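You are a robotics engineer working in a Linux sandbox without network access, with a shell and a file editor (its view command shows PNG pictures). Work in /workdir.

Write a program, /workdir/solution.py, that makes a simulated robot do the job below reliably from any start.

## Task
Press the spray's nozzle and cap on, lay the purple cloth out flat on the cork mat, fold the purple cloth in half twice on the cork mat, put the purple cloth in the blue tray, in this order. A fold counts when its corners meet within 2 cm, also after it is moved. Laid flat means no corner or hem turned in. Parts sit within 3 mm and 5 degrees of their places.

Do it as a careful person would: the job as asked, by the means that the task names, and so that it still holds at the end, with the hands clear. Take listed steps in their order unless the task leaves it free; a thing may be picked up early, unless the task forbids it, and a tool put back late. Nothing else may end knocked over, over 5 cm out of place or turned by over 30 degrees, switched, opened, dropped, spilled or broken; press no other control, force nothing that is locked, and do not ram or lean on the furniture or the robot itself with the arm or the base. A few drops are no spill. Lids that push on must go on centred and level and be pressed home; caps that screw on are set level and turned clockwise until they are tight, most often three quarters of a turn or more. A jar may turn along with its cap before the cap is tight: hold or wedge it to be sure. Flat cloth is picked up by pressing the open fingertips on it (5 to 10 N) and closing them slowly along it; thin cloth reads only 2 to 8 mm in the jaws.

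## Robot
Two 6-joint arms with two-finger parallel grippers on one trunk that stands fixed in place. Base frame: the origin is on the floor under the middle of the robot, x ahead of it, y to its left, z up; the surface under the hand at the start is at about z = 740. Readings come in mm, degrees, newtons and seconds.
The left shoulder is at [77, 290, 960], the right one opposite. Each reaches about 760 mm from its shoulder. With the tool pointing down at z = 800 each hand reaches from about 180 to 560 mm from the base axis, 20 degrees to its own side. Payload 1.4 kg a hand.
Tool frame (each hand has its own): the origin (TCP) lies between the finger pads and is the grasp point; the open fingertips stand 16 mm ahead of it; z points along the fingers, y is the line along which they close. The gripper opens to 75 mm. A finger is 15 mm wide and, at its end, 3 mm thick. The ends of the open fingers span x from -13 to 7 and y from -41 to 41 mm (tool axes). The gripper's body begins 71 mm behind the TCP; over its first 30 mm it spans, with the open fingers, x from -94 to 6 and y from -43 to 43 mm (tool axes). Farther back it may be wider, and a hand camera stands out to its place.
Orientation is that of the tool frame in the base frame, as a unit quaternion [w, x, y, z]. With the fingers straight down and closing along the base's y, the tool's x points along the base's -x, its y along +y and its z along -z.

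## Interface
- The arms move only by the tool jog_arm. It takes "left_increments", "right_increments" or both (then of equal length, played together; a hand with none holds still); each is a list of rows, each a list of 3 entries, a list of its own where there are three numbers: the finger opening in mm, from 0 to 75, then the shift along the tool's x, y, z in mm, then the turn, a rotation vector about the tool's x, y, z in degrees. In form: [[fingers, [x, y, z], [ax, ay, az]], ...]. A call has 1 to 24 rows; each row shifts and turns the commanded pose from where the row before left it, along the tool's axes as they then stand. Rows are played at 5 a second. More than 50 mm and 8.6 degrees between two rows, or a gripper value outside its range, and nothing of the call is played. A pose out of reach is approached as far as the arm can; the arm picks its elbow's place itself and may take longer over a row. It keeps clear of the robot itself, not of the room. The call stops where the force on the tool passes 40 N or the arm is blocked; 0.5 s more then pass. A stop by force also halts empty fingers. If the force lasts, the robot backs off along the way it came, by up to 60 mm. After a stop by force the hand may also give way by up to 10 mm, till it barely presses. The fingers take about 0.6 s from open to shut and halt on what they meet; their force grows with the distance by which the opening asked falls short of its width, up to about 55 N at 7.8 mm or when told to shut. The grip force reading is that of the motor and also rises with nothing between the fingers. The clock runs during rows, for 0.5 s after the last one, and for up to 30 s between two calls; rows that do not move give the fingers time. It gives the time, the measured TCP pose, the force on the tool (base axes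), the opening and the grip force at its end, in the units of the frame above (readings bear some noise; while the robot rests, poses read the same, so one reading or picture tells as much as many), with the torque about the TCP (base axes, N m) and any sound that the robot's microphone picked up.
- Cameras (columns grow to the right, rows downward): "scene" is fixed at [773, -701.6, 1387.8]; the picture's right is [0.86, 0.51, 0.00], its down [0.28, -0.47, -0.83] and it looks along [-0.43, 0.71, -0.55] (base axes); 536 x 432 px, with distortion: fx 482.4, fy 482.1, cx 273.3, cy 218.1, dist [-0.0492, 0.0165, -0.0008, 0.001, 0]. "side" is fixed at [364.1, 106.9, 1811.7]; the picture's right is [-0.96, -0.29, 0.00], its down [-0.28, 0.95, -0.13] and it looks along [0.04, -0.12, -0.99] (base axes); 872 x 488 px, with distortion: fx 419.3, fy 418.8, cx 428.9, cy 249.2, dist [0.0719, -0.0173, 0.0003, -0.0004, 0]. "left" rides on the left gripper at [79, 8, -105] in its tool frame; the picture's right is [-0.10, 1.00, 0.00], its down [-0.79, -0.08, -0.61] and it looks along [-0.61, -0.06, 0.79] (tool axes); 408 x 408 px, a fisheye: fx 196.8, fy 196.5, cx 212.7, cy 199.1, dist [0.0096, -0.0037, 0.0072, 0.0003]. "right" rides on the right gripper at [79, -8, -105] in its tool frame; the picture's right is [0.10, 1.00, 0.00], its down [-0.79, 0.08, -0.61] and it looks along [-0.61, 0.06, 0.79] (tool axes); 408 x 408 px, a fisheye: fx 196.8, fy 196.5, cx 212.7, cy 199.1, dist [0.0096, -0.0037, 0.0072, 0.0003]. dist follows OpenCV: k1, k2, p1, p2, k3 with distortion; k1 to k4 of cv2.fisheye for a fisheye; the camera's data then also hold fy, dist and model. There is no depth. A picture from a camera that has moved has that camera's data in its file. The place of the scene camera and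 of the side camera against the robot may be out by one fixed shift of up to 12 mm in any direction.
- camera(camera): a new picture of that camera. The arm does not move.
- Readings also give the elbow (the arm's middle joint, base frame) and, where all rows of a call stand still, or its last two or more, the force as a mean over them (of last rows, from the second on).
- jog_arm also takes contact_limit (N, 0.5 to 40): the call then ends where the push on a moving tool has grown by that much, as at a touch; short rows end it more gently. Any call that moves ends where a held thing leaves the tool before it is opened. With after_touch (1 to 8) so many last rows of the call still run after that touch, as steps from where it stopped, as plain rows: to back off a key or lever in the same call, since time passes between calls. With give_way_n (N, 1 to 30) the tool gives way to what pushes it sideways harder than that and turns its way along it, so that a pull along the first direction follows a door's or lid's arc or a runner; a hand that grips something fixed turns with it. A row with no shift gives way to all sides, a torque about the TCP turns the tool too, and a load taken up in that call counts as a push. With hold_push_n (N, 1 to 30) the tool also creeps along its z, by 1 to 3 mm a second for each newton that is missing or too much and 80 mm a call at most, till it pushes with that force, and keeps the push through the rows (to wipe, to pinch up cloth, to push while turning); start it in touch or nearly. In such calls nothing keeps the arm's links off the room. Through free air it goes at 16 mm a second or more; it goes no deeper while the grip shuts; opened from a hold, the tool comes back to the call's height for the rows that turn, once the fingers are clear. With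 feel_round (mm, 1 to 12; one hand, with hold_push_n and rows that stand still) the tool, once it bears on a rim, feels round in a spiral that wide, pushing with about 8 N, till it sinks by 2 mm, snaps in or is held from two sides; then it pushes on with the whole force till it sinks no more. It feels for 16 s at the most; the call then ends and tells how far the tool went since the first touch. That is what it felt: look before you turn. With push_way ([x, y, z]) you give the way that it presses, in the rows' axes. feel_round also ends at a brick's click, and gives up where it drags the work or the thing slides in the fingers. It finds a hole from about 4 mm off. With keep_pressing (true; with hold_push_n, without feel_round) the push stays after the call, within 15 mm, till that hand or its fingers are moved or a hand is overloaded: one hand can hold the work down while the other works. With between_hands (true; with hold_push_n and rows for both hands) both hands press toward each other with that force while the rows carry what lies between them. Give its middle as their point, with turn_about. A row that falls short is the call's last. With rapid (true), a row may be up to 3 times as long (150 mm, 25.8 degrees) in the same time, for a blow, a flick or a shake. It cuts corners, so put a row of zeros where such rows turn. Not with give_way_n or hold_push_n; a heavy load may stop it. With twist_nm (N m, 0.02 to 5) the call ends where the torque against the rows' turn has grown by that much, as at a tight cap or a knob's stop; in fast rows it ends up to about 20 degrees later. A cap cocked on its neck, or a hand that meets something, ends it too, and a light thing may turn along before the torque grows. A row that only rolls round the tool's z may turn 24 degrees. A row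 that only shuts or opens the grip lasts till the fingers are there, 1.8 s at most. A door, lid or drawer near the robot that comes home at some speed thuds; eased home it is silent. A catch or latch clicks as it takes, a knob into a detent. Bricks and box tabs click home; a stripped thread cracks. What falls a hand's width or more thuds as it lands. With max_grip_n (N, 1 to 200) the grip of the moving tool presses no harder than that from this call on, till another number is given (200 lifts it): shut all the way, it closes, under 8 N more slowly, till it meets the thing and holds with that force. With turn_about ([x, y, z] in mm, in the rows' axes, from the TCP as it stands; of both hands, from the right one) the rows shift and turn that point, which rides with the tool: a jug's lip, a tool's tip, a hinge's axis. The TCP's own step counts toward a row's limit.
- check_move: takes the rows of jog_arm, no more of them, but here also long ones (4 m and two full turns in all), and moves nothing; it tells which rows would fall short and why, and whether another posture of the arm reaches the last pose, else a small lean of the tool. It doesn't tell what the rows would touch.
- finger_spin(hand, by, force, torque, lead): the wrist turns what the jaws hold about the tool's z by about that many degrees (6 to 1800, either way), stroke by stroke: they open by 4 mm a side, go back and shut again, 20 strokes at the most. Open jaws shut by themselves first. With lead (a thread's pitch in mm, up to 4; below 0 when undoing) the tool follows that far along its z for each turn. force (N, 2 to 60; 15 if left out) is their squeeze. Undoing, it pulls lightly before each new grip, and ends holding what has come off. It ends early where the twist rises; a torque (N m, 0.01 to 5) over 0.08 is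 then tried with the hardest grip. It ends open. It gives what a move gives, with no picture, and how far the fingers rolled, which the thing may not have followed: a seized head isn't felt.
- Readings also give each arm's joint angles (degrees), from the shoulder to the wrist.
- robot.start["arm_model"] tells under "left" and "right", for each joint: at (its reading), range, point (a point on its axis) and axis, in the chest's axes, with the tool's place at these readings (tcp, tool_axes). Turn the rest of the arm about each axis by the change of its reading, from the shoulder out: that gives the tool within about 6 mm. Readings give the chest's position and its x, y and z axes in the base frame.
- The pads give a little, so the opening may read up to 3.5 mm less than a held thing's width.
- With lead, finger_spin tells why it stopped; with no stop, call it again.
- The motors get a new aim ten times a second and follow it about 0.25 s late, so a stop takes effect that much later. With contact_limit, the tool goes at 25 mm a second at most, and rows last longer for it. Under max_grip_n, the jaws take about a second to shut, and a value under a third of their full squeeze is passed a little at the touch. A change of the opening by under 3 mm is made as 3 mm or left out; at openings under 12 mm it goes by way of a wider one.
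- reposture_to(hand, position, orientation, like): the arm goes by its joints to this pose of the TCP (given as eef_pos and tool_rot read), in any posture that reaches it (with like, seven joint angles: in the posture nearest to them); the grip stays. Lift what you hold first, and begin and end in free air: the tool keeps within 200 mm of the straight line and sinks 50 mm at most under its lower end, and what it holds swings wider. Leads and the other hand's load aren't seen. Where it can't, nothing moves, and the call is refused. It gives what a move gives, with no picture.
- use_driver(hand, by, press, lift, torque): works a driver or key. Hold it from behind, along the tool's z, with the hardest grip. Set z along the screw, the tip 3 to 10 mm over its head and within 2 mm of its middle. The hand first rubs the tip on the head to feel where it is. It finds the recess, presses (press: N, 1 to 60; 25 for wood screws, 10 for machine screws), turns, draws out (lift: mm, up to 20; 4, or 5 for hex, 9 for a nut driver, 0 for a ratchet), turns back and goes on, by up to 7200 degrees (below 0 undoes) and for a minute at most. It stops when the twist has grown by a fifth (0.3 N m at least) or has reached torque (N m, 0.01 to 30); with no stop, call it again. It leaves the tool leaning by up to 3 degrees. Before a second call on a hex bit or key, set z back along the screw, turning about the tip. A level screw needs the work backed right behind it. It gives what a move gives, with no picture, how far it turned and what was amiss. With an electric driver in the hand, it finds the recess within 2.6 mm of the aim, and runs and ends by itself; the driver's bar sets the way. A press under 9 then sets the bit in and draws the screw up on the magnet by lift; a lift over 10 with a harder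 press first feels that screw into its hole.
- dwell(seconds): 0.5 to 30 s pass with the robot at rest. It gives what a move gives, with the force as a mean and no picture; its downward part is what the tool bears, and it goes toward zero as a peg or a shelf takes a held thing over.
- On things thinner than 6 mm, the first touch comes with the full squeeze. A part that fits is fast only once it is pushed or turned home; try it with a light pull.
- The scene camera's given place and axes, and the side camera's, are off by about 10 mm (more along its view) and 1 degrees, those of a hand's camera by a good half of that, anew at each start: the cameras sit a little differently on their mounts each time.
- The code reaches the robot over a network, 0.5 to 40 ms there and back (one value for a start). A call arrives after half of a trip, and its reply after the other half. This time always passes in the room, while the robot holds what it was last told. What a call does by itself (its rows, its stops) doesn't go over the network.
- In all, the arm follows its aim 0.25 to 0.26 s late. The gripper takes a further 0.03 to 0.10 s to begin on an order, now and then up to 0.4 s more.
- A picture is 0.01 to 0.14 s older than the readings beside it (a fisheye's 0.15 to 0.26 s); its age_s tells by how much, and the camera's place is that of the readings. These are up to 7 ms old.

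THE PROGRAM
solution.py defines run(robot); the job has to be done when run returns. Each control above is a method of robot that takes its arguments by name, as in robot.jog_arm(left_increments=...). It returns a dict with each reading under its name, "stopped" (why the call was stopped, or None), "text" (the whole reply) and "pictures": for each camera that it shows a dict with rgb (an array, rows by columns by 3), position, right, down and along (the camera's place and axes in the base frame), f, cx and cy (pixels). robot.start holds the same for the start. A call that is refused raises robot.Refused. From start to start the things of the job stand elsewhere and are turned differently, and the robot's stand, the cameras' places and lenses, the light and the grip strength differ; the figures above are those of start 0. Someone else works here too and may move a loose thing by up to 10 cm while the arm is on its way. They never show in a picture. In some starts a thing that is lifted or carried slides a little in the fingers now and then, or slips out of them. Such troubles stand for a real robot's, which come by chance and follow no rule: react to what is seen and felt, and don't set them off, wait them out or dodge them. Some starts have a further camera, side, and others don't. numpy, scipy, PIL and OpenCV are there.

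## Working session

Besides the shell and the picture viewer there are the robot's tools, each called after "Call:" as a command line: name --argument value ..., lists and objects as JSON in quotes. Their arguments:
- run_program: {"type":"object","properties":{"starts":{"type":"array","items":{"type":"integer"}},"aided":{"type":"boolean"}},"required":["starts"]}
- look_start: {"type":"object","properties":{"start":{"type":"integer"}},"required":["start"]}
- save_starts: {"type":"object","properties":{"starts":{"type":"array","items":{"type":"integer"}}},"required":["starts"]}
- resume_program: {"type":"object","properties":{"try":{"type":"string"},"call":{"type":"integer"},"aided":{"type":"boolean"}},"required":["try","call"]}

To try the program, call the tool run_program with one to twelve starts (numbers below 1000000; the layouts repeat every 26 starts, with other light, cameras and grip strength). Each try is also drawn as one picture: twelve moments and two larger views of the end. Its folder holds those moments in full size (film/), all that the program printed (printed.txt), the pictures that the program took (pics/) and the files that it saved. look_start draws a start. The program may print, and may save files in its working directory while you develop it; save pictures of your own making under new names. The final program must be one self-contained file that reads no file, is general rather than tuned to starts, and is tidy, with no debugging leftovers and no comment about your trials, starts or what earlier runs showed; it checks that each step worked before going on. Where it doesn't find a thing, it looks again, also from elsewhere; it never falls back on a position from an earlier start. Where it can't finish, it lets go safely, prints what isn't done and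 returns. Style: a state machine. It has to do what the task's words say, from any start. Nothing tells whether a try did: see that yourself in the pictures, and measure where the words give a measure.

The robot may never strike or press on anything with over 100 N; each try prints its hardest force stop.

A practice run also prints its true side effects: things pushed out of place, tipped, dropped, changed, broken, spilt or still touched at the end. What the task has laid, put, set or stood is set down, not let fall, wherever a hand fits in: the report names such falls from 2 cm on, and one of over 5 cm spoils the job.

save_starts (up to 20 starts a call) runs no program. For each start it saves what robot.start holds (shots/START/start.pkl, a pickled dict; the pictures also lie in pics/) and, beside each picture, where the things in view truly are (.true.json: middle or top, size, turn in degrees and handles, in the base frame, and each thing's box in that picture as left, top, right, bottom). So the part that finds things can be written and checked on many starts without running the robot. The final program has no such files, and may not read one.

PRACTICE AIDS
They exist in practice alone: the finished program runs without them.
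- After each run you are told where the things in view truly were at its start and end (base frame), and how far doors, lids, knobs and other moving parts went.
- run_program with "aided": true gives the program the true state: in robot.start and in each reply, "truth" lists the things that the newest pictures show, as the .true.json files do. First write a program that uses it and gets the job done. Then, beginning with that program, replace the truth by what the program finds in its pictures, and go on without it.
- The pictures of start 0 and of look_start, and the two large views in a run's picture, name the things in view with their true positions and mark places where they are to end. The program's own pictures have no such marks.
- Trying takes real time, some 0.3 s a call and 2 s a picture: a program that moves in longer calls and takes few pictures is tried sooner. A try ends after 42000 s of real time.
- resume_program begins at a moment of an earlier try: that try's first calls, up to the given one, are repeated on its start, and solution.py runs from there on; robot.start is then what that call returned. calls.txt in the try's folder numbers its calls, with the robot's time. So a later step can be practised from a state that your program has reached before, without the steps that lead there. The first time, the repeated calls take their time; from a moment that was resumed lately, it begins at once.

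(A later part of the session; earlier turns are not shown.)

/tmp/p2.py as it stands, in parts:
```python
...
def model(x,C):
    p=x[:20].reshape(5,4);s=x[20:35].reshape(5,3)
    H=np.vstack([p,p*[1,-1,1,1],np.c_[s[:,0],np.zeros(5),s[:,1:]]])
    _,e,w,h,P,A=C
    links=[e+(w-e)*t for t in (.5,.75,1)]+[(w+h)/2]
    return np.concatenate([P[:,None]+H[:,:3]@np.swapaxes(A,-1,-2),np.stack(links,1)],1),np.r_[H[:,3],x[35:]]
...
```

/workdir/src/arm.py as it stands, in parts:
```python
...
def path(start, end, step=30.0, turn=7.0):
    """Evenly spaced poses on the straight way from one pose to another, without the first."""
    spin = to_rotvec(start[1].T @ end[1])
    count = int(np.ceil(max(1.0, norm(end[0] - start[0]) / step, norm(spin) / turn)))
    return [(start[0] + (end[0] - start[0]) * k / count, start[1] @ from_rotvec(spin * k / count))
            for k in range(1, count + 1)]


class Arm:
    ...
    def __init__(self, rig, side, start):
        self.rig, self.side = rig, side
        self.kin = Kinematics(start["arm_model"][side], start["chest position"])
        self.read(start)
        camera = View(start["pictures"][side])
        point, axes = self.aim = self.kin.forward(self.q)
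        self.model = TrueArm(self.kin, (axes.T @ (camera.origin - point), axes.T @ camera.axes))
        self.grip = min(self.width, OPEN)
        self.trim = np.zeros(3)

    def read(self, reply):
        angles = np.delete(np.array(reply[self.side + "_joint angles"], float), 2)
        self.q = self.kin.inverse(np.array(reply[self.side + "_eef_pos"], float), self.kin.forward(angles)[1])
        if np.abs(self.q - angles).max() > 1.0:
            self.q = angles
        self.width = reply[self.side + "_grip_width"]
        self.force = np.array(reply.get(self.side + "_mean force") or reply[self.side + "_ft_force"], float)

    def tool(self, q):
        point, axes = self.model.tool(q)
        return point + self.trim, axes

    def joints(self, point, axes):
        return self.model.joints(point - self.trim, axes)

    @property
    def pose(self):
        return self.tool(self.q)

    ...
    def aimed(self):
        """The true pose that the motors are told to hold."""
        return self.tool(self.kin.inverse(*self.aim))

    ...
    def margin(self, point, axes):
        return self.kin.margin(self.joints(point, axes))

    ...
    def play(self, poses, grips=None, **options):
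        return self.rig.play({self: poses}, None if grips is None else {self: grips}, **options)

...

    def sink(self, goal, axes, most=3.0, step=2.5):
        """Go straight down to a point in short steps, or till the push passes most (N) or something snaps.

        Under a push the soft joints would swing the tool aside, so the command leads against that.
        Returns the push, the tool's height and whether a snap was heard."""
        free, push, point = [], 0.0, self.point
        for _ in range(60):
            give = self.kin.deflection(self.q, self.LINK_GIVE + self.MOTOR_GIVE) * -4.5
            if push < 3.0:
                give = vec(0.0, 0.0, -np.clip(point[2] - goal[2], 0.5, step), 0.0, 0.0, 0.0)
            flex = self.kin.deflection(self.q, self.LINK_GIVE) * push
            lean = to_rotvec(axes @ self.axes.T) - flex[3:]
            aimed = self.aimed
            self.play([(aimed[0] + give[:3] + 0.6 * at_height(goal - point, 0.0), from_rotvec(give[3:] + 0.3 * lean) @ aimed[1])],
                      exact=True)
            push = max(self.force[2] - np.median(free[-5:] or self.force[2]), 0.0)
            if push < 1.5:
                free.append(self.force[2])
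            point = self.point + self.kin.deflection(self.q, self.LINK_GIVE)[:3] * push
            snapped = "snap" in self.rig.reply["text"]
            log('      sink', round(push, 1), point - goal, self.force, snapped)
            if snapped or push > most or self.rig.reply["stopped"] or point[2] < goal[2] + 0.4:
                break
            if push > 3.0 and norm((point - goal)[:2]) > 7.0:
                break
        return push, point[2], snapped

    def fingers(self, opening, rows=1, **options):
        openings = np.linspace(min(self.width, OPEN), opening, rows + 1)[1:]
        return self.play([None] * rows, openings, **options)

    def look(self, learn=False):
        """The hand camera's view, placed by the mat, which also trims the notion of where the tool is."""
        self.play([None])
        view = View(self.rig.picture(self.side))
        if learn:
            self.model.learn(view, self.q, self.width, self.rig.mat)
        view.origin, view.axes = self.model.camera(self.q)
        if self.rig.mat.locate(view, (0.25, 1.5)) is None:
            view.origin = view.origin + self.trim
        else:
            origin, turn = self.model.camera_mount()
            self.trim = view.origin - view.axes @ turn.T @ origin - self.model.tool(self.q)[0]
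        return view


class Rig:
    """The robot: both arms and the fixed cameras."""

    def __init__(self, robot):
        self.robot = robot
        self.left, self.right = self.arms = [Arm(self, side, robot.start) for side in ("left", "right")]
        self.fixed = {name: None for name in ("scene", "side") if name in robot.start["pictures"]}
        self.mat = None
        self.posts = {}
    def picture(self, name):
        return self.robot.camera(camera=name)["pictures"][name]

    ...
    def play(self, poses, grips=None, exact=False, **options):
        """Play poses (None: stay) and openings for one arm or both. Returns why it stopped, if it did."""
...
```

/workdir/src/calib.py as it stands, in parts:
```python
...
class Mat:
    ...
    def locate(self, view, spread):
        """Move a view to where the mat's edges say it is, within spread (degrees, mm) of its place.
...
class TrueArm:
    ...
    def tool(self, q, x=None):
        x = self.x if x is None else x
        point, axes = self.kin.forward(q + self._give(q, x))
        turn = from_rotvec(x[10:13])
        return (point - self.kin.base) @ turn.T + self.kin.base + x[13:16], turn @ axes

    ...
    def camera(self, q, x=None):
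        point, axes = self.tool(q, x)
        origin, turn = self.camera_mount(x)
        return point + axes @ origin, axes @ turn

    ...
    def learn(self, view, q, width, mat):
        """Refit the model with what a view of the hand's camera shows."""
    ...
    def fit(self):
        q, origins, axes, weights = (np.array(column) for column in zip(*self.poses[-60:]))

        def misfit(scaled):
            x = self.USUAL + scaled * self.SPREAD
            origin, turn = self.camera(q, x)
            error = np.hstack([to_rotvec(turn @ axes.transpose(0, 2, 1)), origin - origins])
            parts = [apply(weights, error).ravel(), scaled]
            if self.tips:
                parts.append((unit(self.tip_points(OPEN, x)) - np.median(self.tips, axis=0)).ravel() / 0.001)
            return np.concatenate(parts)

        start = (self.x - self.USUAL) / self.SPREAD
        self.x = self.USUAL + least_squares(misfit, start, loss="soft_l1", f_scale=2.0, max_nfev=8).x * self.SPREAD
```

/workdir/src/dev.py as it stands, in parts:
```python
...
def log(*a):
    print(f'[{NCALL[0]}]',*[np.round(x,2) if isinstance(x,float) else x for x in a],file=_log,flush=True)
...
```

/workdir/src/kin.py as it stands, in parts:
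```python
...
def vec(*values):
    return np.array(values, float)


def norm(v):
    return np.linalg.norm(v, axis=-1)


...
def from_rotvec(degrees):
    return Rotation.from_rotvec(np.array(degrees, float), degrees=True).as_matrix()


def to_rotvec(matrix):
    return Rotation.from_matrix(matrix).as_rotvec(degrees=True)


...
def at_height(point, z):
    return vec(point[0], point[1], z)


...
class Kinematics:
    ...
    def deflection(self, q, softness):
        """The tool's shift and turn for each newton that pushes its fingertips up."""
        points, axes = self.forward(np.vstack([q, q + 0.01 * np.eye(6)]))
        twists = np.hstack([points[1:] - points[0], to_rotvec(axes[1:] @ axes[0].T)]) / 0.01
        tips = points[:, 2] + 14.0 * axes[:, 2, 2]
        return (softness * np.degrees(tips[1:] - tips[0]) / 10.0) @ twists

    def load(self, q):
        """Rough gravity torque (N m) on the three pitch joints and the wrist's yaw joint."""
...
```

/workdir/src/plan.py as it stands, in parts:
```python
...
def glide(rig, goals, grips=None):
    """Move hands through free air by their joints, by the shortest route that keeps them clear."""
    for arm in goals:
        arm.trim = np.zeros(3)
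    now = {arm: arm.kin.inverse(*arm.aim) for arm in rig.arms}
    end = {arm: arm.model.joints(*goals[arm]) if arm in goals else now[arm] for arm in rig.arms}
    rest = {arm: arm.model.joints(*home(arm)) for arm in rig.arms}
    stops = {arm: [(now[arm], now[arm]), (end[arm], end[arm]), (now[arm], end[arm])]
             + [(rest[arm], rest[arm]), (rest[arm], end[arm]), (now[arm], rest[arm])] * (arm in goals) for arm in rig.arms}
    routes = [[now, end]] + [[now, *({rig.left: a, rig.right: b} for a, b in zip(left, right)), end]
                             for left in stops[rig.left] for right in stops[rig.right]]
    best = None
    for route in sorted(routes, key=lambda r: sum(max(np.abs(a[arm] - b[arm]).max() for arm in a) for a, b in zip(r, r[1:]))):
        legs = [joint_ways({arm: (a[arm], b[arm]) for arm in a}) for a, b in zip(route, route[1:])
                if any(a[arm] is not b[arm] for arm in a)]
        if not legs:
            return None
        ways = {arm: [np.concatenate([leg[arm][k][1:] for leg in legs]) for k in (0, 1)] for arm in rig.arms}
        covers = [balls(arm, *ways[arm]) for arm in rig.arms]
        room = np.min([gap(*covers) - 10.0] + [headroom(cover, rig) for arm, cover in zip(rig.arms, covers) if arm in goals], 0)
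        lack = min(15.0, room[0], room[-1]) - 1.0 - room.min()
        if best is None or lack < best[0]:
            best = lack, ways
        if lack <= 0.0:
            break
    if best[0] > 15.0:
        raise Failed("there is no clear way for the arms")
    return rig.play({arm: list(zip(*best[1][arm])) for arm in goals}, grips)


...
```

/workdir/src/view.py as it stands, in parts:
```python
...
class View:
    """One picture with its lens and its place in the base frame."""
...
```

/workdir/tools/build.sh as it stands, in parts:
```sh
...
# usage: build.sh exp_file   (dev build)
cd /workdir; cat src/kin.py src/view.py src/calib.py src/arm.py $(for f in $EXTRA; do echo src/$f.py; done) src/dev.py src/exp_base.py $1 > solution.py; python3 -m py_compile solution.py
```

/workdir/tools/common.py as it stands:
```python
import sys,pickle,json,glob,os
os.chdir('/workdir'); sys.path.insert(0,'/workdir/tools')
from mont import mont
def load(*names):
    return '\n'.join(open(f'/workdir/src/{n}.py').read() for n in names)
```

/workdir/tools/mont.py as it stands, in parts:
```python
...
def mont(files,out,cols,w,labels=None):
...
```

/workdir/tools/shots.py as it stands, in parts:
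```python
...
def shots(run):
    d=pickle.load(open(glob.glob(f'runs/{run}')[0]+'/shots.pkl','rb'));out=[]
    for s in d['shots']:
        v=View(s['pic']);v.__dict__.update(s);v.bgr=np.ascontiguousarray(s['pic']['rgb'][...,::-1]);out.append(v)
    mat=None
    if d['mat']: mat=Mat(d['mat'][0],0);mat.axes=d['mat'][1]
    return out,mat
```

```bash
cd /workdir; cat src/clothsee.py src/dev.py src/exp_base.py src/exp_spray.py src/exp_mount.py
```

```text
# ---------------------------------------------------------------- seeing the cloth

def purple(image):
    """How purple each pixel is, from 0 to 1."""
    red, green, blue = np.moveaxis(image, -1, 0)
    return np.clip((np.minimum(red, blue) - green) / (red + green + blue + 0.08) / 0.07, 0.0, 1.0)


class TopMap:
    """A plan of the bench at 1 mm a cell; rows run along x and columns along y."""

    def __init__(self, low, high):
        self.low = np.asarray(low, float)[:2]
        x, y = np.meshgrid(np.arange(low[0], high[0]), np.arange(low[1], high[1]), indexing="ij")
        self.xy = np.stack([x, y], -1)

    def of(self, view, image, z):
        return view.sample(image, np.dstack([self.xy, np.full(self.xy.shape[:2], z)]))


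def cloth_map(views, plan, z=MAT_Z + 2.0):
    """Cells that some view shows purple and none shows as bare bench, mat or tray."""
    cloth, bare = [], []
    for view in views:
        score = purple(view.image)
        red, green, blue = np.moveaxis(view.image, -1, 0)
        open_ground = (view.image.max(-1) > 0.55) | (red > 1.5 * blue + 0.05)
        cloth.append(plan.of(view, score, z))
        bare.append(plan.of(view, (1.0 - score) * open_ground.astype(np.float32), z))
    return (np.max(cloth, axis=0) > 0.5) & (np.max(bare, axis=0) < 0.5)


class Outline:
    """The cloth's outline on the bench, as points 1 mm apart, with its convex corners."""

    def __init__(self, mask, plan):
        contour = max(cv2.findContours(mask.astype(np.uint8), cv2.RETR_EXTERNAL, cv2.CHAIN_APPROX_NONE)[0], key=len)
        points = ndimage.gaussian_filter1d(contour[:, 0, ::-1] + plan.low, 1.5, axis=0, mode="wrap")
        points = np.vstack([points, points[:1]])
        length = np.concatenate([[0.0], np.cumsum(norm(np.diff(points, axis=0)))])
        steps = np.arange(0.0, length[-1], 1.0)
        self.points = np.column_stack([np.interp(steps, length, column) for column in points.T] + [0 * steps + MAT_Z])
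        self.area = cv2.contourArea(contour)
        self.centre = at_height(plan.xy[mask].mean(0), MAT_Z)
        if self.turning(20).sum() < 0:
            self.points = self.points[::-1]
        turning = self.turning(22)
        peaks = (turning == ndimage.maximum_filter1d(turning, 41, mode="wrap")) & (turning > 28.0)
        self.corners = [Corner(self, index) for index in np.flatnonzero(peaks)]

    def turning(self, reach):
        ahead = np.roll(self.points, -reach, 0) - self.points
        return wrap(heading(ahead) - heading(np.roll(ahead, reach, 0)))

    def stretch(self, first, last):
        return self.points[np.arange(first, last) % len(self.points)]


class Corner:
    """A convex corner of the outline: its point, its inner angle and the direction into the cloth."""

    def __init__(self, outline, index):
        self.index = index
        self.point = outline.points[index]
        back, ahead = outline.stretch(index - 40, index - 8)[::-1], outline.stretch(index + 8, index + 40)
        self.sides = [unit(side[16:].mean(0) - side[:16].mean(0)) for side in (back, ahead)]
        self.angle = np.degrees(np.arccos(np.clip(self.sides[0] @ self.sides[1], -1.0, 1.0)))
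        self.inward = unit(unit(back.mean(0) - self.point) + unit(ahead.mean(0) - self.point))
import pickle,os,io,builtins,traceback
np.set_printoptions(precision=1,suppress=True,linewidth=160)
_log=open('dev.txt','w')
NCALL=[0];CALLS=[]
def log(*a):
    print(f'[{NCALL[0]}]',*[np.round(x,2) if isinstance(x,float) else x for x in a],file=_log,flush=True)
class Wrap:
    def __init__(s,robot): s.r=robot;s.start=robot.start;s.Refused=robot.Refused;s.truth={};s.note(robot.start);s.pics=[];s.rig=None
    def note(s,r):
        for t in r.get('truth') or []:
            if 'centre' in t or t['name'] not in s.truth: s.truth[t['name']]=t
    def __getattr__(s,n):
        def f(**k):
            r=getattr(s.r,n)(**k);NCALL[0]+=1;s.note(r)
            if n!='camera': CALLS.append((NCALL[0],n,k,{a:b for a,b in r.items() if a not in('pictures','truth','text')}))
            if r.get('stopped'): log('STOP',n,r['stopped'])
            for l in r.get('text','').split('\n'):
                if l and not l.startswith(('t:','left_','right_','chest','left joints','right joints','stopped in row','stops so far','hardest press')) and n!='camera': log('TEXT',l[:300])
            return r
        return f
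SHOTS=[]
_View=View
class View(_View):
    def __init__(s,p):
        super().__init__(p); s.pic=p; s.n=NCALL[0]; s.tag=''
        w=W[0]
        if w is not None:
            s.truth=dict(w.truth)
            if w.rig is not None and w.rig.mat is not None: s.arms={a.side:(a.pose,a.width,a.q,a.model.camera_mount()) for a in w.rig.arms}
        SHOTS.append(s)
W=[None]
def dump():
    rig=W[0].rig
    pickle.dump(({a:b for a,b in W[0].start.items() if a not in('pictures','truth','text')},CALLS),open('calls.pkl','wb'))
    pickle.dump(dict(mat=(rig.mat.centre,rig.mat.axes) if rig and rig.mat else None,shots=[{k:v for k,v in s.__dict__.items() if k in('pic','n','tag','truth','arms','origin','axes','mount')} for s in SHOTS]),open('shots.pkl','wb'))
def T(name):
    return [t for n,t in W[0].truth.items() if name in n][0]
def world(p):
    m=W[0].rig.mat
    return m.centre+(np.array(p,float)-MATTRUE[0])@m.axes.T
MATTRUE=[None]
class _P(pickle.Pickler):
    def persistent_id(s,o): return 'robot' if o is W[0] else None
    def reducer_override(s,o):
        if isinstance(o,type) and globals().get(o.__name__) is o and o.__name__ in MINE: return _cls,(o.__name__,)
        return NotImplemented
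def _cls(n): return globals()[n]
def _enc(o,seen):
    if o is W[0]: return ('@robot',)
    if type(o).__name__ in MINE:
        if id(o) in seen: return ('@ref',id(o))
        seen.add(id(o)); return ('@obj',type(o).__name__,id(o),_enc({k:v for k,v in o.__dict__.items() if k not in('reply','pic','truth') and not callable(v)},seen))
    if isinstance(o,dict): return ('@dict',[(_enc(k,seen),_enc(v,seen)) for k,v in o.items()])
    if isinstance(o,list): return [_enc(v,seen) for v in o]
    if isinstance(o,tuple): return ('@tup',[_enc(v,seen) for v in o])
    return o
def _dec(o,seen):
    if isinstance(o,list): return [_dec(v,seen) for v in o]
    if isinstance(o,tuple):
        if o[0]=='@robot': return W[0]
        if o[0]=='@ref': return seen[o[1]]
        if o[0]=='@tup': return tuple(_dec(v,seen) for v in o[1])
        if o[0]=='@dict': return {_dec(k,seen):_dec(v,seen) for k,v in o[1]}
        x=seen[o[2]]=object.__new__(globals()[o[1]]);x.__dict__.update(_dec(o[3],seen));return x
    return o
class _Mine:
    def __contains__(s,n): return isinstance(globals().get(n),type) and getattr(globals()[n],'__module__','')==Rig.__module__ and n!='Wrap'
MINE=_Mine()
def checkpoint(name,extra=None):
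    rig=W[0].rig
    rig.left.play([None])
    pickle.dump((_enc((rig,extra),set()),NCALL[0],MATTRUE[0],W[0].truth),open(f'ck_{rig.reply["t"]:.1f}.pkl','wb'))
    log('CHECKPOINT',name,'t',rig.reply['t'],'call',NCALL[0])
def begin(robot):
    W[0]=w=Wrap(robot)
    if robot.start['t']>0:
        import glob
        fs=sorted(glob.glob(f'/workdir/runs/*/ck_{robot.start["t"]:.1f}.pkl'))
        for f in fs[::-1]:
            st,NCALL[0],MATTRUE[0],tr=pickle.load(open(f,'rb'))
            rig,extra=_dec(st,{})
            if norm(rig.right.kin.forward(rig.right.q)[0]-robot.start['right_eef_pos'])<1.5: break
        else: raise SystemExit('no checkpoint '+str(fs))
        w.truth={**tr,**w.truth};w.rig=rig;[a.resync(False) for a in rig.arms];rig.reply=robot.start
        return rig,extra
    if 'cork mat' in w.truth: MATTRUE[0]=np.array(w.truth['cork mat']['top'])
    return None,None
def run(robot):
    rig,extra=begin(robot)
    try: experiment(W[0],rig,extra)
    except Exception:
        log(traceback.format_exc()); print(traceback.format_exc()[-600:])
    finally: dump()
def calibrate(w):
    rig=w.rig=Rig(w)
    rig.mat=Mat.find([View(w.start['pictures'][n]) for n in rig.fixed])
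    c=rig.mat.centre
    glide(rig,{a:home(a) for a in rig.arms})
    table=[(250,-80,250,-20,0,0),(150,-20,200,-60,15,0),(130,40,150,20,25,10),(110,-60,130,-90,-15,10),(120,-60,230,40,-10,-15),(200,60,220,-30,35,0),(170,-110,160,-30,10,-20)]
    for arm in rig.arms:
        s=arm.kin.sign
        for y,x,z,yaw,tilt,lean in table:
            p=vec(np.clip(c[0],420,470)+x,c[1]+s*y,c[2]+(max(z,185) if s<0 and y>125 else z));R=tool_axes(s*yaw,tilt,s*lean)
            m=arm.margin(p,R)
            if m<2: log('skip',arm.side,p,m); continue
            glide(rig,{arm:(p,R)}); v=arm.look(True)
        log(arm.side,len(arm.model.poses),len(arm.model.tips))
        glide(rig,{arm:home(arm)})
    for n in rig.fixed: rig.look(n)
    return rig
def tc(): return np.array([world(c) for c in T('cloth')['own_corners']])
def cl():
    t=T('cloth'); log('   cloth',t['lies_open'],'top',t['top_z'],tc().round().astype(int).tolist())
def snap(rig,*cams):
    for c in cams: rig.look(c) if c in rig.fixed else getattr(rig,c).look()
    cl()
def draw(view,plan,o=None,marks=(),tag=''):
    im=np.clip(plan.of(view,view.image,745)[::-1,::-1,::-1]*190,0,255).astype(np.uint8).copy()
    px=lambda p: tuple(np.int32(np.array(im.shape[:2])-1-(np.asarray(p)[:2]-plan.low))[::-1].tolist())
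    if o is not None:
        for p in o.points[::3]: cv2.circle(im,px(p),0,(0,255,255),-1)
        for k in o.corners: cv2.putText(im,str(int(k.angle)),px(k.point-k.inward*14),0,.4,(255,255,255),1)
    for i,p in enumerate(tc()):
        cv2.circle(im,px(p),3,(0,0,255),-1);cv2.putText(im,f'{i}:{int(p[2]-743)}',px(p+[-14,0,0]),0,.45,(0,0,255),1)
    for p in marks: cv2.circle(im,px(p),6,(0,255,0),1)
    cv2.putText(im,f"{tag} open {T('cloth')['lies_open']} area {o.area/88200 if o else 0:.2f}",(5,im.shape[0]-8),0,.55,(0,255,255),2)
    cv2.imwrite(f'top_{NCALL[0]:04d}.png',im)
def survey(rig,wide=False):
    c=rig.mat.centre
    goals={a:(vec(min(c[0]-90,410),c[1]+a.kin.sign*150+(150 if wide else 0),1010),tool_axes(-a.kin.sign*25+(25 if wide else 0),22)) for a in rig.arms}
    glide(rig,goals,grips={a:[75] for a in rig.arms})
    views=[a.look() for a in rig.arms]
    plan=TopMap(c-[230,250,0],c+[230,520 if wide else 250,0])
    m=blobs(cv2.morphologyEx(cloth_map(views,plan).astype(np.uint8),cv2.MORPH_CLOSE,cv2.getStructuringElement(2,(13,13))),500)[0]
    o=Outline(m,plan); cl()
    return o,plan,views

def jaw_cost(jaw,weight):
    return np.abs(wrap(2*(YAWS+90-heading(jaw))))/2*weight
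def plan_pinch(spots,weight=0.3):
    costs={a:rated(a,p,jaw_cost(jaw,weight)+np.abs(TILTS-10)*0.9+0.15*np.abs(wrap(YAWS-heading(p-a.kin.base))),(0,70)) for a,(p,jaw) in spots.items()}
    return best_postures({a:s[0] for a,s in spots.items()},costs)
def yt(A): return int(heading(-A[:,0])),int(round(np.degrees(np.arcsin(-A[2,0]))))
def pinch(arm,tip,axes,opening=30,push=6,rows=6):
    aim=tip-at_height(axes[:,2],0)*7
    arm.move(*tip_pose(aim+UP*12,axes),step=15,grip=opening)
    arm.settle(*tip_pose(aim+UP*12,axes),within=1.5,tries=1)
    arm.shift(vec(0,0,-24),step=3,contact_limit=4)
    t0=tip_of(arm.pose)
    arm.play([None]*(rows+3),[opening]*3+list(np.linspace(opening,0,rows+1)[1:]),hold_push_n=push,push_way=(arm.axes.T@-UP).tolist())
    log('pinch',arm.side,yt(axes),'off',t0-tip,tip_of(arm.pose)-tip,'w',arm.width)
def hover(rig,tips,postures,up=70):
    glide(rig,{a:tip_pose(tips[a]+UP*(up+40),postures[a]) for a in tips})
    rig.play({a:path(a.aimed,tip_pose(tips[a]+UP*up,postures[a])) for a in tips})
def release(rig,arms,opening=30,up=60,touch=True):
    for a in arms:
        if touch: a.shift(vec(0,0,-(tip_of(a.aimed)[2]-MAT_Z)-6),step=3,contact_limit=3)
    rig.play({a:[None]*4 for a in arms},{a:np.linspace(0,opening,5)[1:] for a in arms})
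    rig.play({a:path(a.aimed,(a.aimed[0]+vec(0,0,up),a.aimed[1]),12) for a in arms})
def line(points,step=60):
    out=[]
        n=int(np.ceil(norm(b-a).max()/step)); out+=[a+(b-a)*k/n for k in range(1,n+1)]
    return out
def place(rig):
    c=rig.mat.centre
    return vec(np.clip(450,c[0]-22,c[0]+22),np.clip(0,c[1]-25,c[1]+25),MAT_Z)
def both(rig,stages,step=22):
    """stages: (middle, turn from the y axis, span)"""
    L,R=rig.arms
    pl,pr=tip_of(L.aimed),tip_of(R.aimed); a0=wrap(heading(pl-pr)-90)
    way=line([np.r_[p,a*2,s] for p,a,s in [((pl+pr)/2,a0,norm((pl-pr)[:2]))]+stages])
    ways={a:[w[:3]+a.kin.sign*w[4]/2*along(90+w[3]/2) for w in way] for a in rig.arms}
    wishes={a:[rot(2,w[3]/2-a.turn0)@a.axes0 for w in way] for a in rig.arms}
    carry(rig,ways,wishes,step)
def held(rig):
    L,R=rig.arms
    pl,pr=tip_of(L.pose),tip_of(R.pose); a0=wrap(heading(pl-pr)-90)
    for a in rig.arms: a.turn0,a.axes0=a0,a.axes
    return (pl+pr)/2,a0,norm((pl-pr)[:2])
def spread(rig,body,span=None,hang=285):
    L,R=rig.arms; mid,a0,d=held(rig); span=span or d
    s=-np.sign((body-mid)@along(a0)); c=place(rig)
    xe=c[0]+s*130; xs=np.clip(xe-s*390,235,720); D=abs(xe-xs)-305
    P=lambda x,z: vec(x,c[1],MAT_Z+z)
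    both(rig,[(at_height(mid,MAT_Z+110),a0,d),(P(np.clip(mid[0],350,550),hang+20),0,span),(P(xs,hang+25),0,span)],30)
    rig.play({L:[None]*5}); log('hang'); cl()
    both(rig,[(P(xs+s*70,hang-45),0,span),(P(xs+s*(70+max(D,0)),hang-45),0,span),(P(xe-s*25,25),0,span),(P(xe,12),0,span)])
    log('spread',d,span,a0,s,'w',L.width,R.width)
def first(rig):
    L,R=rig.arms; c=rig.mat.centre
    o,plan,views=survey(rig,True)
    k=min(o.corners,key=lambda k:k.point[1])
    tip=k.point+unit(o.centre-k.point)*22
    glide(rig,{R:home(R)})
    P,cost=plan_pinch({L:(tip,np.cross(UP,k.inward))}); hover(rig,{L:tip},P,90)
    pinch(L,tip,P[L],50)
    x=min(c[0],450)
    way=line([tip,tip+UP*120,vec(x,c[1]+290,MAT_Z+330),vec(x,c[1]-50,MAT_Z+40),vec(x,c[1]-130,MAT_Z+16)])
    carry(rig,{L:way},{L:[tool_axes(-45,15)]*len(way)})
    log('first w',L.width)
    release(rig,[L])
def take(rig,pair,opening=34,weight=0.3,push=6):
    L,R=rig.arms; best=None
    for a,b in (pair,pair[::-1]):
        spots={L:a,R:b}
        P,cost=plan_pinch(spots,weight); cost+=0.5*abs(wrap(heading(a[0]-b[0])-90))
        if best is None or cost<best[0]: best=cost,P,{arm:s[0] for arm,s in spots.items()}
    cost,P,tips=best; log('take cost',cost)
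    hover(rig,tips,P)
    for a in rig.arms: a.look()
    for a in rig.arms: pinch(a,tips[a],P[a],opening,push)
    return min(L.width,R.width)>0.5
def rect(o):
    (cx,cy),(w,h),ang=cv2.minAreaRect(o.points[:,:2].astype(np.float32))
    if abs(wrap(2*ang))>90: ang,w,h=ang-90,h,w
    return vec(cx,cy,MAT_Z),wrap(2*ang)/2,w,h
def fold1(rig,o):
    L,R=rig.arms; c,ang,w,h=rect(o); log('rect',c,ang,w,h)
    take(rig,[(c+s*along(ang+90)*(h/2-16),along(ang)) for s in (1,-1)],50,3.0)
    mid,a0,d=held(rig); c=place(rig); P=lambda x,z: vec(x,c[1],MAT_Z+z); xe=c[0]-90
    both(rig,[(mid+UP*140,a0,d),(P(xe+210,150),0,d)],15); rig.play({L:[None]*5}); log('hang');cl()
    both(rig,[(P(xe+160,105),0,d),(P(xe+110,100),0,d),(P(xe+20,20),0,d),(P(xe,10),0,d)],15)
    release(rig,[L,R],24)
def fold2(rig,o):
    L,R=rig.arms; c,ang,w,h=rect(o); log('rect',c,ang,w,h)
    glide(rig,{R:home(R)})
    P,cost=plan_pinch({L:(c,along(ang+90))},3.0); hover(rig,{L:c},P); L.look(); pinch(L,c,P[L],66,9,10)
    A=L.axes; go=lambda *w: carry(rig,{L:line([tip_of(L.aimed),*w])},{L:[A]*20},15)
    u=along(ang+90)
    go(c+UP*140,c+UP*150-u*110); L.play([None]*5); log('hang');cl(); rig.look('scene')
    go(c+UP*105-u*60,c+UP*100-u*10,c+UP*22+u*80,c+UP*12+u*100)
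    release(rig,[L],24)
def shot(arm,tag=''):
    v=View(arm.rig.picture(arm.side)); v.origin,v.axes=arm.model.camera(arm.q); v.tag=tag; return v
def square(o):
    """corners: near left, near right, far left, far right"""
    return [min(o.corners,key=lambda k:-(k.point@vec(sx,sy,0))).point for sx,sy in ((-1,1),(-1,-1),(1,1),(1,-1))]
def pairs():
    C=tc(); log('   dist',[int(norm(C[i]-C[j])) for i,j in ((0,1),(1,2),(2,3),(3,0),(0,2),(1,3))])
def foldc(rig,o,a=20,b=22,opening=44,h=25,tilt=55):
    L,R=rig.arms; nl,nr,fl,fr=square(o); u=unit(fl+fr-nl-nr); v=np.cross(UP,u)
    take(rig,[(fl-u*a-v*b,v),(fr-u*a+v*b,v)],opening,3.0)
    ways={};wishes={}
    for arm,n in ((L,nl-v*b),(R,nr+v*b)):
        p=tip_of(arm.aimed); e=n+u*a+UP*h
        ways[arm]=line([p,p+(e-p)*.08+UP*30,p+(e-p)*.3+UP*80,p+(e-p)*.7+UP*70,e],40)
        y,t=yt(arm.axes); wishes[arm]=[tool_axes(y,x) for x in np.linspace(t,tilt,len(ways[arm]))]
    carry(rig,ways,wishes,15); log([yt(x.axes) for x in rig.arms]); cl()
    for x in rig.arms: shot(x,'placed')
    rig.look('scene')
    rig.play({x:[None]*4 for x in rig.arms},{x:np.linspace(0,40,5)[1:] for x in rig.arms}); cl()
    for x in rig.arms: shot(x,'open')
    rig.play({x:path(x.aimed,(x.aimed[0]+vec(-25,0,40),x.aimed[1]),12) for x in rig.arms}); cl()
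    for x in rig.arms: shot(x,'away')
def tw(n): return world(T(n)['centre'])
def st(tag,*names):
    log('   ',tag,[(n,tw(n).round(1).tolist(),T(n).get('yaw'),T(n).get('tilt')) for n in names])
def pic(arm,tag):
    arm.play([None]); return shot(arm,tag)
def cap_axis():
    t=T('cap'); return along(t['yaw']+heading(W[0].rig.mat.axes[:,0]))
def survey_parts(rig):
    R=rig.right; c=rig.mat.centre
    views=[rig.look(n) for n in rig.fixed if rig.fixed[n] is not None and n=='scene']
    for dx,dy,yaw,tilt in ((-150,-230,-15,0),(-40,-330,35,20),(0,-150,-45,20)):
        p=vec(max(min(c[0],500)+dx,290),c[1]+dy,985); A=tool_axes(yaw,tilt)
        if strain(R,p,A)>=1000: log('skip survey',p,R.margin(p,A)); continue
        glide(rig,{R:(p,A)},{R:[75]}); views.append(R.look(True)); views[-1].tag='survey'
    return views
def inspect(arm,part):
    views=[]
    y=outward(arm,part.centre)
    for turn in (-35,35,90,-90):
        views.append(peek(arm,part.centre,y+turn,True)); views[-1].tag='inspect'
        if len(views)<2: continue
        new=type(part).rested(views,arm.rig.mat,part.centre,(3.5,1.5,.5,.2))
        log('   inspect',new.centre,new.axis,[round(new.agreement(v),2) for v in views])
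        if new.orient(views): arm.rig.posts[new.name]=new.post; return new
    raise Failed('inspect')
def mount(arm,part,bottle):
    while True:
        part=inspect(arm,part); st('seen',part.name)
        if part.upright and part.axis[2]<0: break
        c=arm.rig.mat.centre
        part=turn_over(arm,part,vec(np.clip(390,c[0]-130,c[0]+130),c[1]-110,MAT_Z))
    picks=grasp_poses(arm,part,FINE)[1]+0.1*np.abs(wrap(FINE_YAWS-outward(arm,part.centre)))
    puts=pressing_costs(arm,bottle,part.seat+part.hold,FINE)
    picks,puts=picks.reshape(-1,72),puts.reshape(-1,72); row=(picks.min(1)+puts.min(1)).argmin()
    A,B=FINE[row*72+picks[row].argmin()],FINE[row*72+puts[row].argmin()]
    log('mount',part.name,yt(A),yt(B),picks[row].min(),puts[row].min())
    sight_bottle(arm,bottle,True)
    held=grasp(arm,part,A); arm.shift(UP*60,step=15); over_bottle(arm,bottle.centre)
    up=unit(-held.axis); B=from_rotvec(np.degrees(np.cross(B@up,UP)))@B
    ok=push_on(arm,held,bottle,B)
    let_go(arm,2*part.radius+20); st('released',part.name,'bottle')
    views=sight_bottle(arm,bottle)
    on=type(part)(bottle.foot+UP*(part.seat+part.length/2),-UP); z=on.centre[2]; on.fit(views,(1.5,.5,.1),[UP])
    log('RESULT',part.name,ok,on.centre[2]-z,[round(on.agreement(v),2) for v in views]); st('end',part.name,'bottle')
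def experiment(w,rig,extra):
    rig=calibrate(w); L,R=rig.arms
    views=survey_parts(rig); st('start','bottle','nozzle','cap')
    cap=Cap.find(views,rig.mat); bottle=Bottle.find(views,rig.mat,[cap]); nozzle=Nozzle.find(views,rig.mat,[cap,bottle])
    rig.posts={'bottle':(bottle.centre,22.,872.),'cap':cap.post,'nozzle':nozzle.post}
    checkpoint('found',(cap,bottle,nozzle))
    mount(R,nozzle,bottle)
    checkpoint('nozzle',(cap,bottle,nozzle))
    mount(R,cap,bottle)
    checkpoint('cap',(cap,bottle,nozzle))
```

```bash
cd /workdir; for s in 2 19; do echo == $s; awk '/over 6/{p=1} /pushed [0-9]/{print; p=0} p' runs/018_start$s/dev.txt | cut -c1-150 | head -60; done
```

```text
== 2
[111]    over 6.0 [0.2 0.3 0. ] 0.67 slid 0.3 trim [ 0.6 -1.7  0.8]
[111]     over [('nozzle', [304.6, -269.7, 866.0], 161.0, 0), ('bottle', [305.6, -271.7, 797.0], -51.0, 0)]
[112]       sink 0.0 [ 1.1  0.9 17.4] [ 0.2 -0.2  0.5] False
[113]       sink 0.2 [-0.2  0.5 15.5] [-0.1 -1.6  0.7] False
[114]       sink 0.0 [-0.1  0.2 14. ] [ 0.5 -0.1  0.4] False
[115]       sink 1.9 [-1.1  0.3 12.3] [ 0.1 -0.5  2.4] False
[116]       sink 7.7 [-0.6  0.7 11.1] [-1.9  0.6  8.2] False
[117]       sink 8.7 [-0.7  0.4 10.8] [0.3 0.1 9.2] False
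[118]       sink 11.0 [-0.4  1.3 10.1] [-0.1  0.3 11.5] False
[119]       sink 14.3 [-0.   0.1  8.9] [-1.1  1.8 14.8] False
[120]       sink 13.7 [-0.6 -0.2  8.4] [ 0.8  1.9 14.2] False
[121] TEXT heard: snap
[121]       sink 13.9 [-0.8  0.6  6.8] [ 0.   0.6 14.4] True
[121]    pushed 13.9 0.77 True
== 19
[106]    over 6.0 [-0.1  0.2  0. ] 0.84 slid 0.0 trim [-6.2  2.6 -4.5]
[106]     over [('nozzle', [654.8, -305.0, 869.0], 77.0, 0), ('bottle', [658.8, -306.1, 797.0], -100.0, 0)]
[107]       sink 0.0 [-0.8 -0.9 15.6] [-3.3 -0.1 -0.5] False
[108]       sink 1.2 [-0.1 -0.6 14.3] [-1.5 -0.5  0.7] False
[109]       sink 0.2 [-1.7 -0.2 11.2] [ 0.  -0.1  0.3] False
[110]       sink 0.0 [-0.7  0.9  9.9] [-3.   0.1 -0.1] False
[111]       sink 2.7 [ 2.2  0.2 11.5] [-0.2  0.   2.8] False
[112]       sink 6.5 [ 8.3 -0.2 13.7] [2.  1.  6.6] False
[112]    pushed 6.5 7.66 False
[124]    over 6.0 [ 0.7 -0.2  0. ] 0.83 slid 0.1 trim [-7.5  2.1 -5.6]
[124]     over [('nozzle', [654.8, -306.0, 867.0], 77.0, 1), ('bottle', [658.8, -306.1, 797.0], -100.0, 0)]
[125]       sink 0.0 [ 0.7  0.1 19.8] [-3.6  0.2 -1.2] False
[126]       sink 1.5 [-0.1 -0.2 18. ] [0.2 0.7 0.3] False
[127]       sink 1.4 [-1.8  0.5 12.8] [0.6 0.2 0.2] False
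[128]       sink 0.0 [-0.1  0.3 12.2] [-2.8  0.5 -0.6] False
[129]       sink 1.4 [ 0.7 -0.1 12.8] [-0.2  0.3  0.8] False
[130]       sink 3.2 [ 2.1 -0.3 10.6] [1.3 0.5 3. ] False
[131]       sink 8.8 [ 4.9 -0.7 11.4] [ 0.2 -0.7  8.6] False
[132]       sink 10.5 [ 3.6 -0.8  9.3] [-2.   0.1 10.3] False
[133]       sink 14.1 [2.2 0.  8.2] [-3.6  0.7 13.9] False
[134]       sink 18.3 [3.1 0.8 7. ] [-3.8 -0.4 18.1] False
[135] TEXT heard: snap
[135]       sink 21.5 [ 2.6 -0.3  2.7] [-3.4  0.2 21.3] True
[135]    pushed 21.5 -3.34 True
```

```bash
cd /workdir; python3 - <<'EOF'
import re
p='src/arm.py'; s=open(p).read()
s=s.replace('''        self.trim = np.zeros(3)
''','''        self.held = None
''')
s=s.replace('''    def tool(self, q):
        point, axes = self.model.tool(q)
        return point + self.trim, axes

    def joints(self, point, axes):
        return self.model.joints(point - self.trim, axes)

''','')
s=s.replace('return self.tool(self.q)','return self.model.tool(self.q)').replace('return self.tool(self.kin','return self.model.tool(self.kin').replace('self.joints(','self.model.joints(')
a=s.index('    def sink('); b=s.index('    def fingers(')
s=s[:a]+'''    def sink(self, goal, axes, most=3.0, step=2.5):
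        """Go straight down to a point in short steps, or till the push passes most (N) or something snaps.

        Under a push the soft joints would swing the tool aside, so the command leads against that.
        Returns the push, the tool's height and whether a snap was heard."""
        free, push, point = [], 0.0, self.point
        for _ in range(60):
            give = self.kin.deflection(self.q, self.LINK_GIVE + self.MOTOR_GIVE) * -3.5
            if push < 3.0:
                give = vec(0.0, 0.0, -np.clip(point[2] - goal[2], 0.5, step), 0.0, 0.0, 0.0)
            flex = self.kin.deflection(self.q, self.LINK_GIVE) * push
            lean = to_rotvec(axes @ self.axes.T) - flex[3:]
            aimed = self.aimed
            aim = aimed[0] + give[:3] + 0.5 * at_height(goal - point, 0.0), from_rotvec(give[3:] + 0.25 * lean) @ aimed[1]
            self.play([aim, None, None], exact=True)
            push = max(self.force[2] - np.median(free[-5:] or self.force[2]), 0.0)
            if push < 1.5:
                free.append(self.force[2])
            point = self.point + self.kin.deflection(self.q, self.LINK_GIVE)[:3] * push
            snapped = "snap" in str(self.rig.reply.get("heard"))
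            log('      sink', round(push, 1), point - goal, self.force, snapped)
            if snapped or push > most or self.rig.reply["stopped"] or point[2] < goal[2] + 0.4:
                break
            if push > 3.0 and norm((point - goal)[:2]) > 7.0:
                break
        return push, point[2], snapped

'''+s[b:]
a=s.index('    def look(self, learn'); b=s.index('class Rig:')
s=s[:a]+'''    def glimpse(self):
        """The hand camera's view, placed by the arm's model alone: best for seeing things against the hand."""
        self.play([None] * 2)
        view = View(self.rig.picture(self.side))
        view.origin, view.axes = self.model.camera(self.q)
        return view

    def look(self):
        """The hand camera's view, placed by the mat. A view from a new posture also refines the model."""
        view = self.glimpse()
        if all(np.abs(pose[0] - self.q).max() > 5.0 for pose in self.model.poses):
            self.model.learn(view, self.q, self.width, self.rig.mat)
        view.origin, view.axes = self.model.camera(self.q)
        self.rig.mat.locate(view, (0.25, 1.5))
        return view


'''+s[b:]
open(p,'w').write(s.rstrip()+'\n')
p='src/plan.py'; s=open(p).read()
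s=s.replace('''    for arm in goals:
        arm.trim = np.zeros(3)
''','')
open(p,'w').write(s)
p='src/calib.py'; s=open(p).read()
s=s.replace("zip(*self.poses[-60:])","zip(*self.poses)")
open(p,'w').write(s)
EOF
grep -n "trim\|\.joints(" src/arm.py src/plan.py | head -20; python3 - <<'EOF'
import pickle
st,calls=pickle.load(open('/workdir/runs/018_start2/calls.pkl','rb'))
for c in calls:
    if c[3].get('heard'): print(c[0],c[3]['heard'],list(c[3].keys())); break
EOF
cat view/summ.txt | head -30 | cut -c1-220
```

```text
src/arm.py:65:        return self.kin.margin(self.model.joints(point, axes))
src/arm.py:72:            goal = aims[-1] if pose is None else self.kin.forward(self.model.joints(*pose))
src/plan.py:112:    end = {arm: arm.model.joints(*goals[arm]) if arm in goals else now[arm] for arm in rig.arms}
src/plan.py:113:    rest = {arm: arm.model.joints(*home(arm)) for arm in rig.arms}
121 snap ['stopped', 't', 'left_eef_pos', 'left_tool_rot', 'left_ft_force', 'left_moment', 'left_grip_width', 'left_grip_force', 'left_joint angles', 'left_elbow', 'right_eef_pos', 'right_tool_rot', 'right_ft_force', 'right_moment', 'right_grip_width', 'right_grip_force', 'right_joint angles', 'right_elbow', "right joints allow a turn about the tool's z of", 'chest position', 'chest axes', 'heard']
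== 0 ['scene', 'right', 'left', 'side'] [309.4, 124.9, 998.0] [270.6, -447.6, 996.5] [0.0, -0.1, 960.1] scene [ 773.  -701.6 1387.8] (432, 536) (408, 408)
    screen spray bottle [486.0, -245.0, 797.0] [42.0, 42.0, 113.0] -74.0 0
    black spray nozzle [389.0, -268.0, 748.0] [14.0, 14.0, 16.0] 77.0 0
    teal spray cap [341.0, -250.0, 753.0] [26.0, 26.0, 36.0] 71.0 90
    purple cloth [371.0, 322.0, 759.0] 801.0 0.24 [[451.0, 321.0, 743.0], [423.0, 248.0, 741.0], [302.0, 335.0, 741.0], [381.0, 419.0, 741.0]]
    cork mat [438.0, -20.0, 743.0] [370.0, 350.0] -90.0 None
    blue tray [633.0, 310.0, 744.0] [212.0, 212.0] -90.0 None
    others: [('new display', [391.0, -406.0, 755.0])] 11
== 1 ['scene', 'right', 'left', 'side'] [305.6, 134.4, 998.4] [248.7, -469.5, 1018.5] [-0.1, -0.0, 960.0] scene [ 761.7 -589.1 1614. ] (432, 536) (408, 408)
    screen spray bottle [488.0, -296.0, 797.0] [42.0, 42.0, 113.0] 156.0 0
    black spray nozzle [517.0, -355.0, 748.0] [14.0, 14.0, 16.0] 59.0 0
    teal spray cap [403.0, -334.0, 753.0] [26.0, 26.0, 36.0] -171.0 90
    purple cloth [458.0, 277.0, 761.0] 801.0 0.3 [[535.0, 284.0, 752.0], [497.0, 222.0, 741.0], [389.0, 252.0, 741.0], [397.0, 376.0, 741.0]]
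    cork mat [538.0, -70.0, 743.0] [370.0, 350.0] -90.0 None
    blue tray [733.0, 260.0, 744.0] [212.0, 212.0] -90.0 None
    others: [('new display', [491.0, -456.0, 755.0])] 10
== 2 ['scene', 'right', 'left', 'side'] [299.2, 151.7, 997.9] [268.9, -448.3, 1025.4] [0.0, -0.1, 960.1] scene [ 720.5 -547.7 1547.8] (432, 536) (408, 408)
    screen spray bottle [296.0, -282.0, 797.0] [42.0, 42.0, 113.0] -51.0 0
    black spray nozzle [410.0, -270.0, 748.0] [14.0, 14.0, 16.0] 41.0 0
    teal spray cap [606.0, -227.0, 753.0] [26.0, 26.0, 36.0] -101.0 90
    purple cloth [356.0, 263.0, 757.0] 798.0 0.32 [[438.0, 274.0, 742.0], [401.0, 203.0, 741.0], [280.0, 263.0, 741.0], [301.0, 387.0, 741.0]]
    cork mat [388.0, -20.0, 743.0] [370.0, 350.0] -90.0 None
    blue tray [583.0, 310.0, 755.0] [220.0, 220.0, 30.0] -90.0 0
    others: [('new display', [341.0, -406.0, 755.0])] 12
== 3 ['scene', 'right', 'left', 'side'] [259.8, 84.3, 998.1] [259.5, -464.0, 998.2] [0.1, -0.0, 959.9] scene [ 867.5 -652.3 1473.6] (432, 536) (408, 408)
    screen spray bottle [352.0, -407.0, 797.0] [42.0, 42.0, 113.0] -98.0 0
    black spray nozzle [435.0, -234.0, 748.0] [14.0, 14.0, 16.0] -66.0 0
    teal spray cap [425.0, -281.0, 753.0] [26.0, 26.0, 36.0] -25.0 90
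    purple cloth [435.0, 336.0, 760.0] 798.0 0.24 [[512.0, 374.0, 743.0], [502.0, 288.0, 742.0], [373.0, 289.0, 741.0], [401.0, 379.0, 793.0]]
    cork mat [488.0, -20.0, 743.0] [370.0, 350.0] -90.0 None
```

```bash
cd /workdir; cat tools/shots.py | head -30; cat tools/last.py | head -30; grep -n "over 6\|bottle \[" runs/018_start{2,19}/dev.txt | cut -c1-140
```

```text
from common import *
exec(load('kin','view','calib'))
np.set_printoptions(precision=1,suppress=True,linewidth=200)
def shots(run):
    d=pickle.load(open(glob.glob(f'runs/{run}')[0]+'/shots.pkl','rb'));out=[]
    for s in d['shots']:
        v=View(s['pic']);v.__dict__.update(s);v.bgr=np.ascontiguousarray(s['pic']['rgb'][...,::-1]);out.append(v)
    mat=None
    if d['mat']: mat=Mat(d['mat'][0],0);mat.axes=d['mat'][1]
    return out,mat
# usage: last.py run cols width [sel]  : prints dev.txt and makes a montage of the pictures
from common import *
import numpy as np
run=sorted(glob.glob('runs/'+sys.argv[1]+'*'))[-1]
t=open(run+'/dev.txt').read()
for a,b in (("; the commanded pose now lies on the row's line, as far along as the tool got",''),("the force on the tool changed by as much as was asked","touch"),("jog_arm stopped in ","")): t=t.replace(a,b)
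if not os.environ.get('Q'): print(t)
if len(sys.argv)>2:
    S=pickle.load(open(run+'/shots.pkl','rb'))['shots']
    if len(sys.argv)>4: S=eval(sys.argv[4])
    mont([np.ascontiguousarray(s['pic']['rgb'][...,::-1]) for s in S],'view/a.png',int(sys.argv[2]),int(sys.argv[3]),[f"{s['n']} {s['tag']}" for s in S])
runs/018_start2/dev.txt:21:[70]    bottle [ 304.8 -271.9  783.5] [0.78, 0.46]
runs/018_start2/dev.txt:50:[111]    over 6.0 [0.2 0.3 0. ] 0.67 slid 0.3 trim [ 0.6 -1.7  0.8]
runs/018_start2/dev.txt:66:[129]    bottle [ 302.6 -269.8  783.5] [0.78, 0.5]
runs/018_start19/dev.txt:22:[67]    bottle [ 659.  -306.1  783.5] [0.73, 0.83]
runs/018_start19/dev.txt:49:[106]    over 6.0 [-0.1  0.2  0. ] 0.84 slid 0.0 trim [-6.2  2.6 -4.5]
runs/018_start19/dev.txt:67:[124]    over 6.0 [ 0.7 -0.2  0. ] 0.83 slid 0.1 trim [-7.5  2.1 -5.6]
runs/018_start19/dev.txt:84:[143]    bottle [ 657.6 -306.9  783.5] [0.76, 0.79]
```

```bash
cd /workdir; cat > /tmp/a.py <<'EOF'
import sys; sys.path.insert(0,'tools')
from shots import *
ims=[]
for run,ns in (('018_start2',(69,70,111,129)),('018_start19',(66,67,106,143))):
    S,mat=shots(run)
    for n in ns:
        v=min(S,key=lambda v:abs(v.n-n)); ims.append(v.bgr[20:300,70:350].copy())
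mont(ims,'view/a.png',4,1400)
EOF
python3 /tmp/a.py
```

```text
(no output)
```

View /workdir/view/a.png

```text
read_image /workdir/view/a.png failed: ret.returncode=1, ret.stderr=b'convert: the picture is 5600x2800 pixels; each side may be at most 4096\n'
```

```bash
cd /workdir; sed -i "s/4,1400/4,350/" /tmp/a.py; python3 /tmp/a.py
```

```text
(no output)
```

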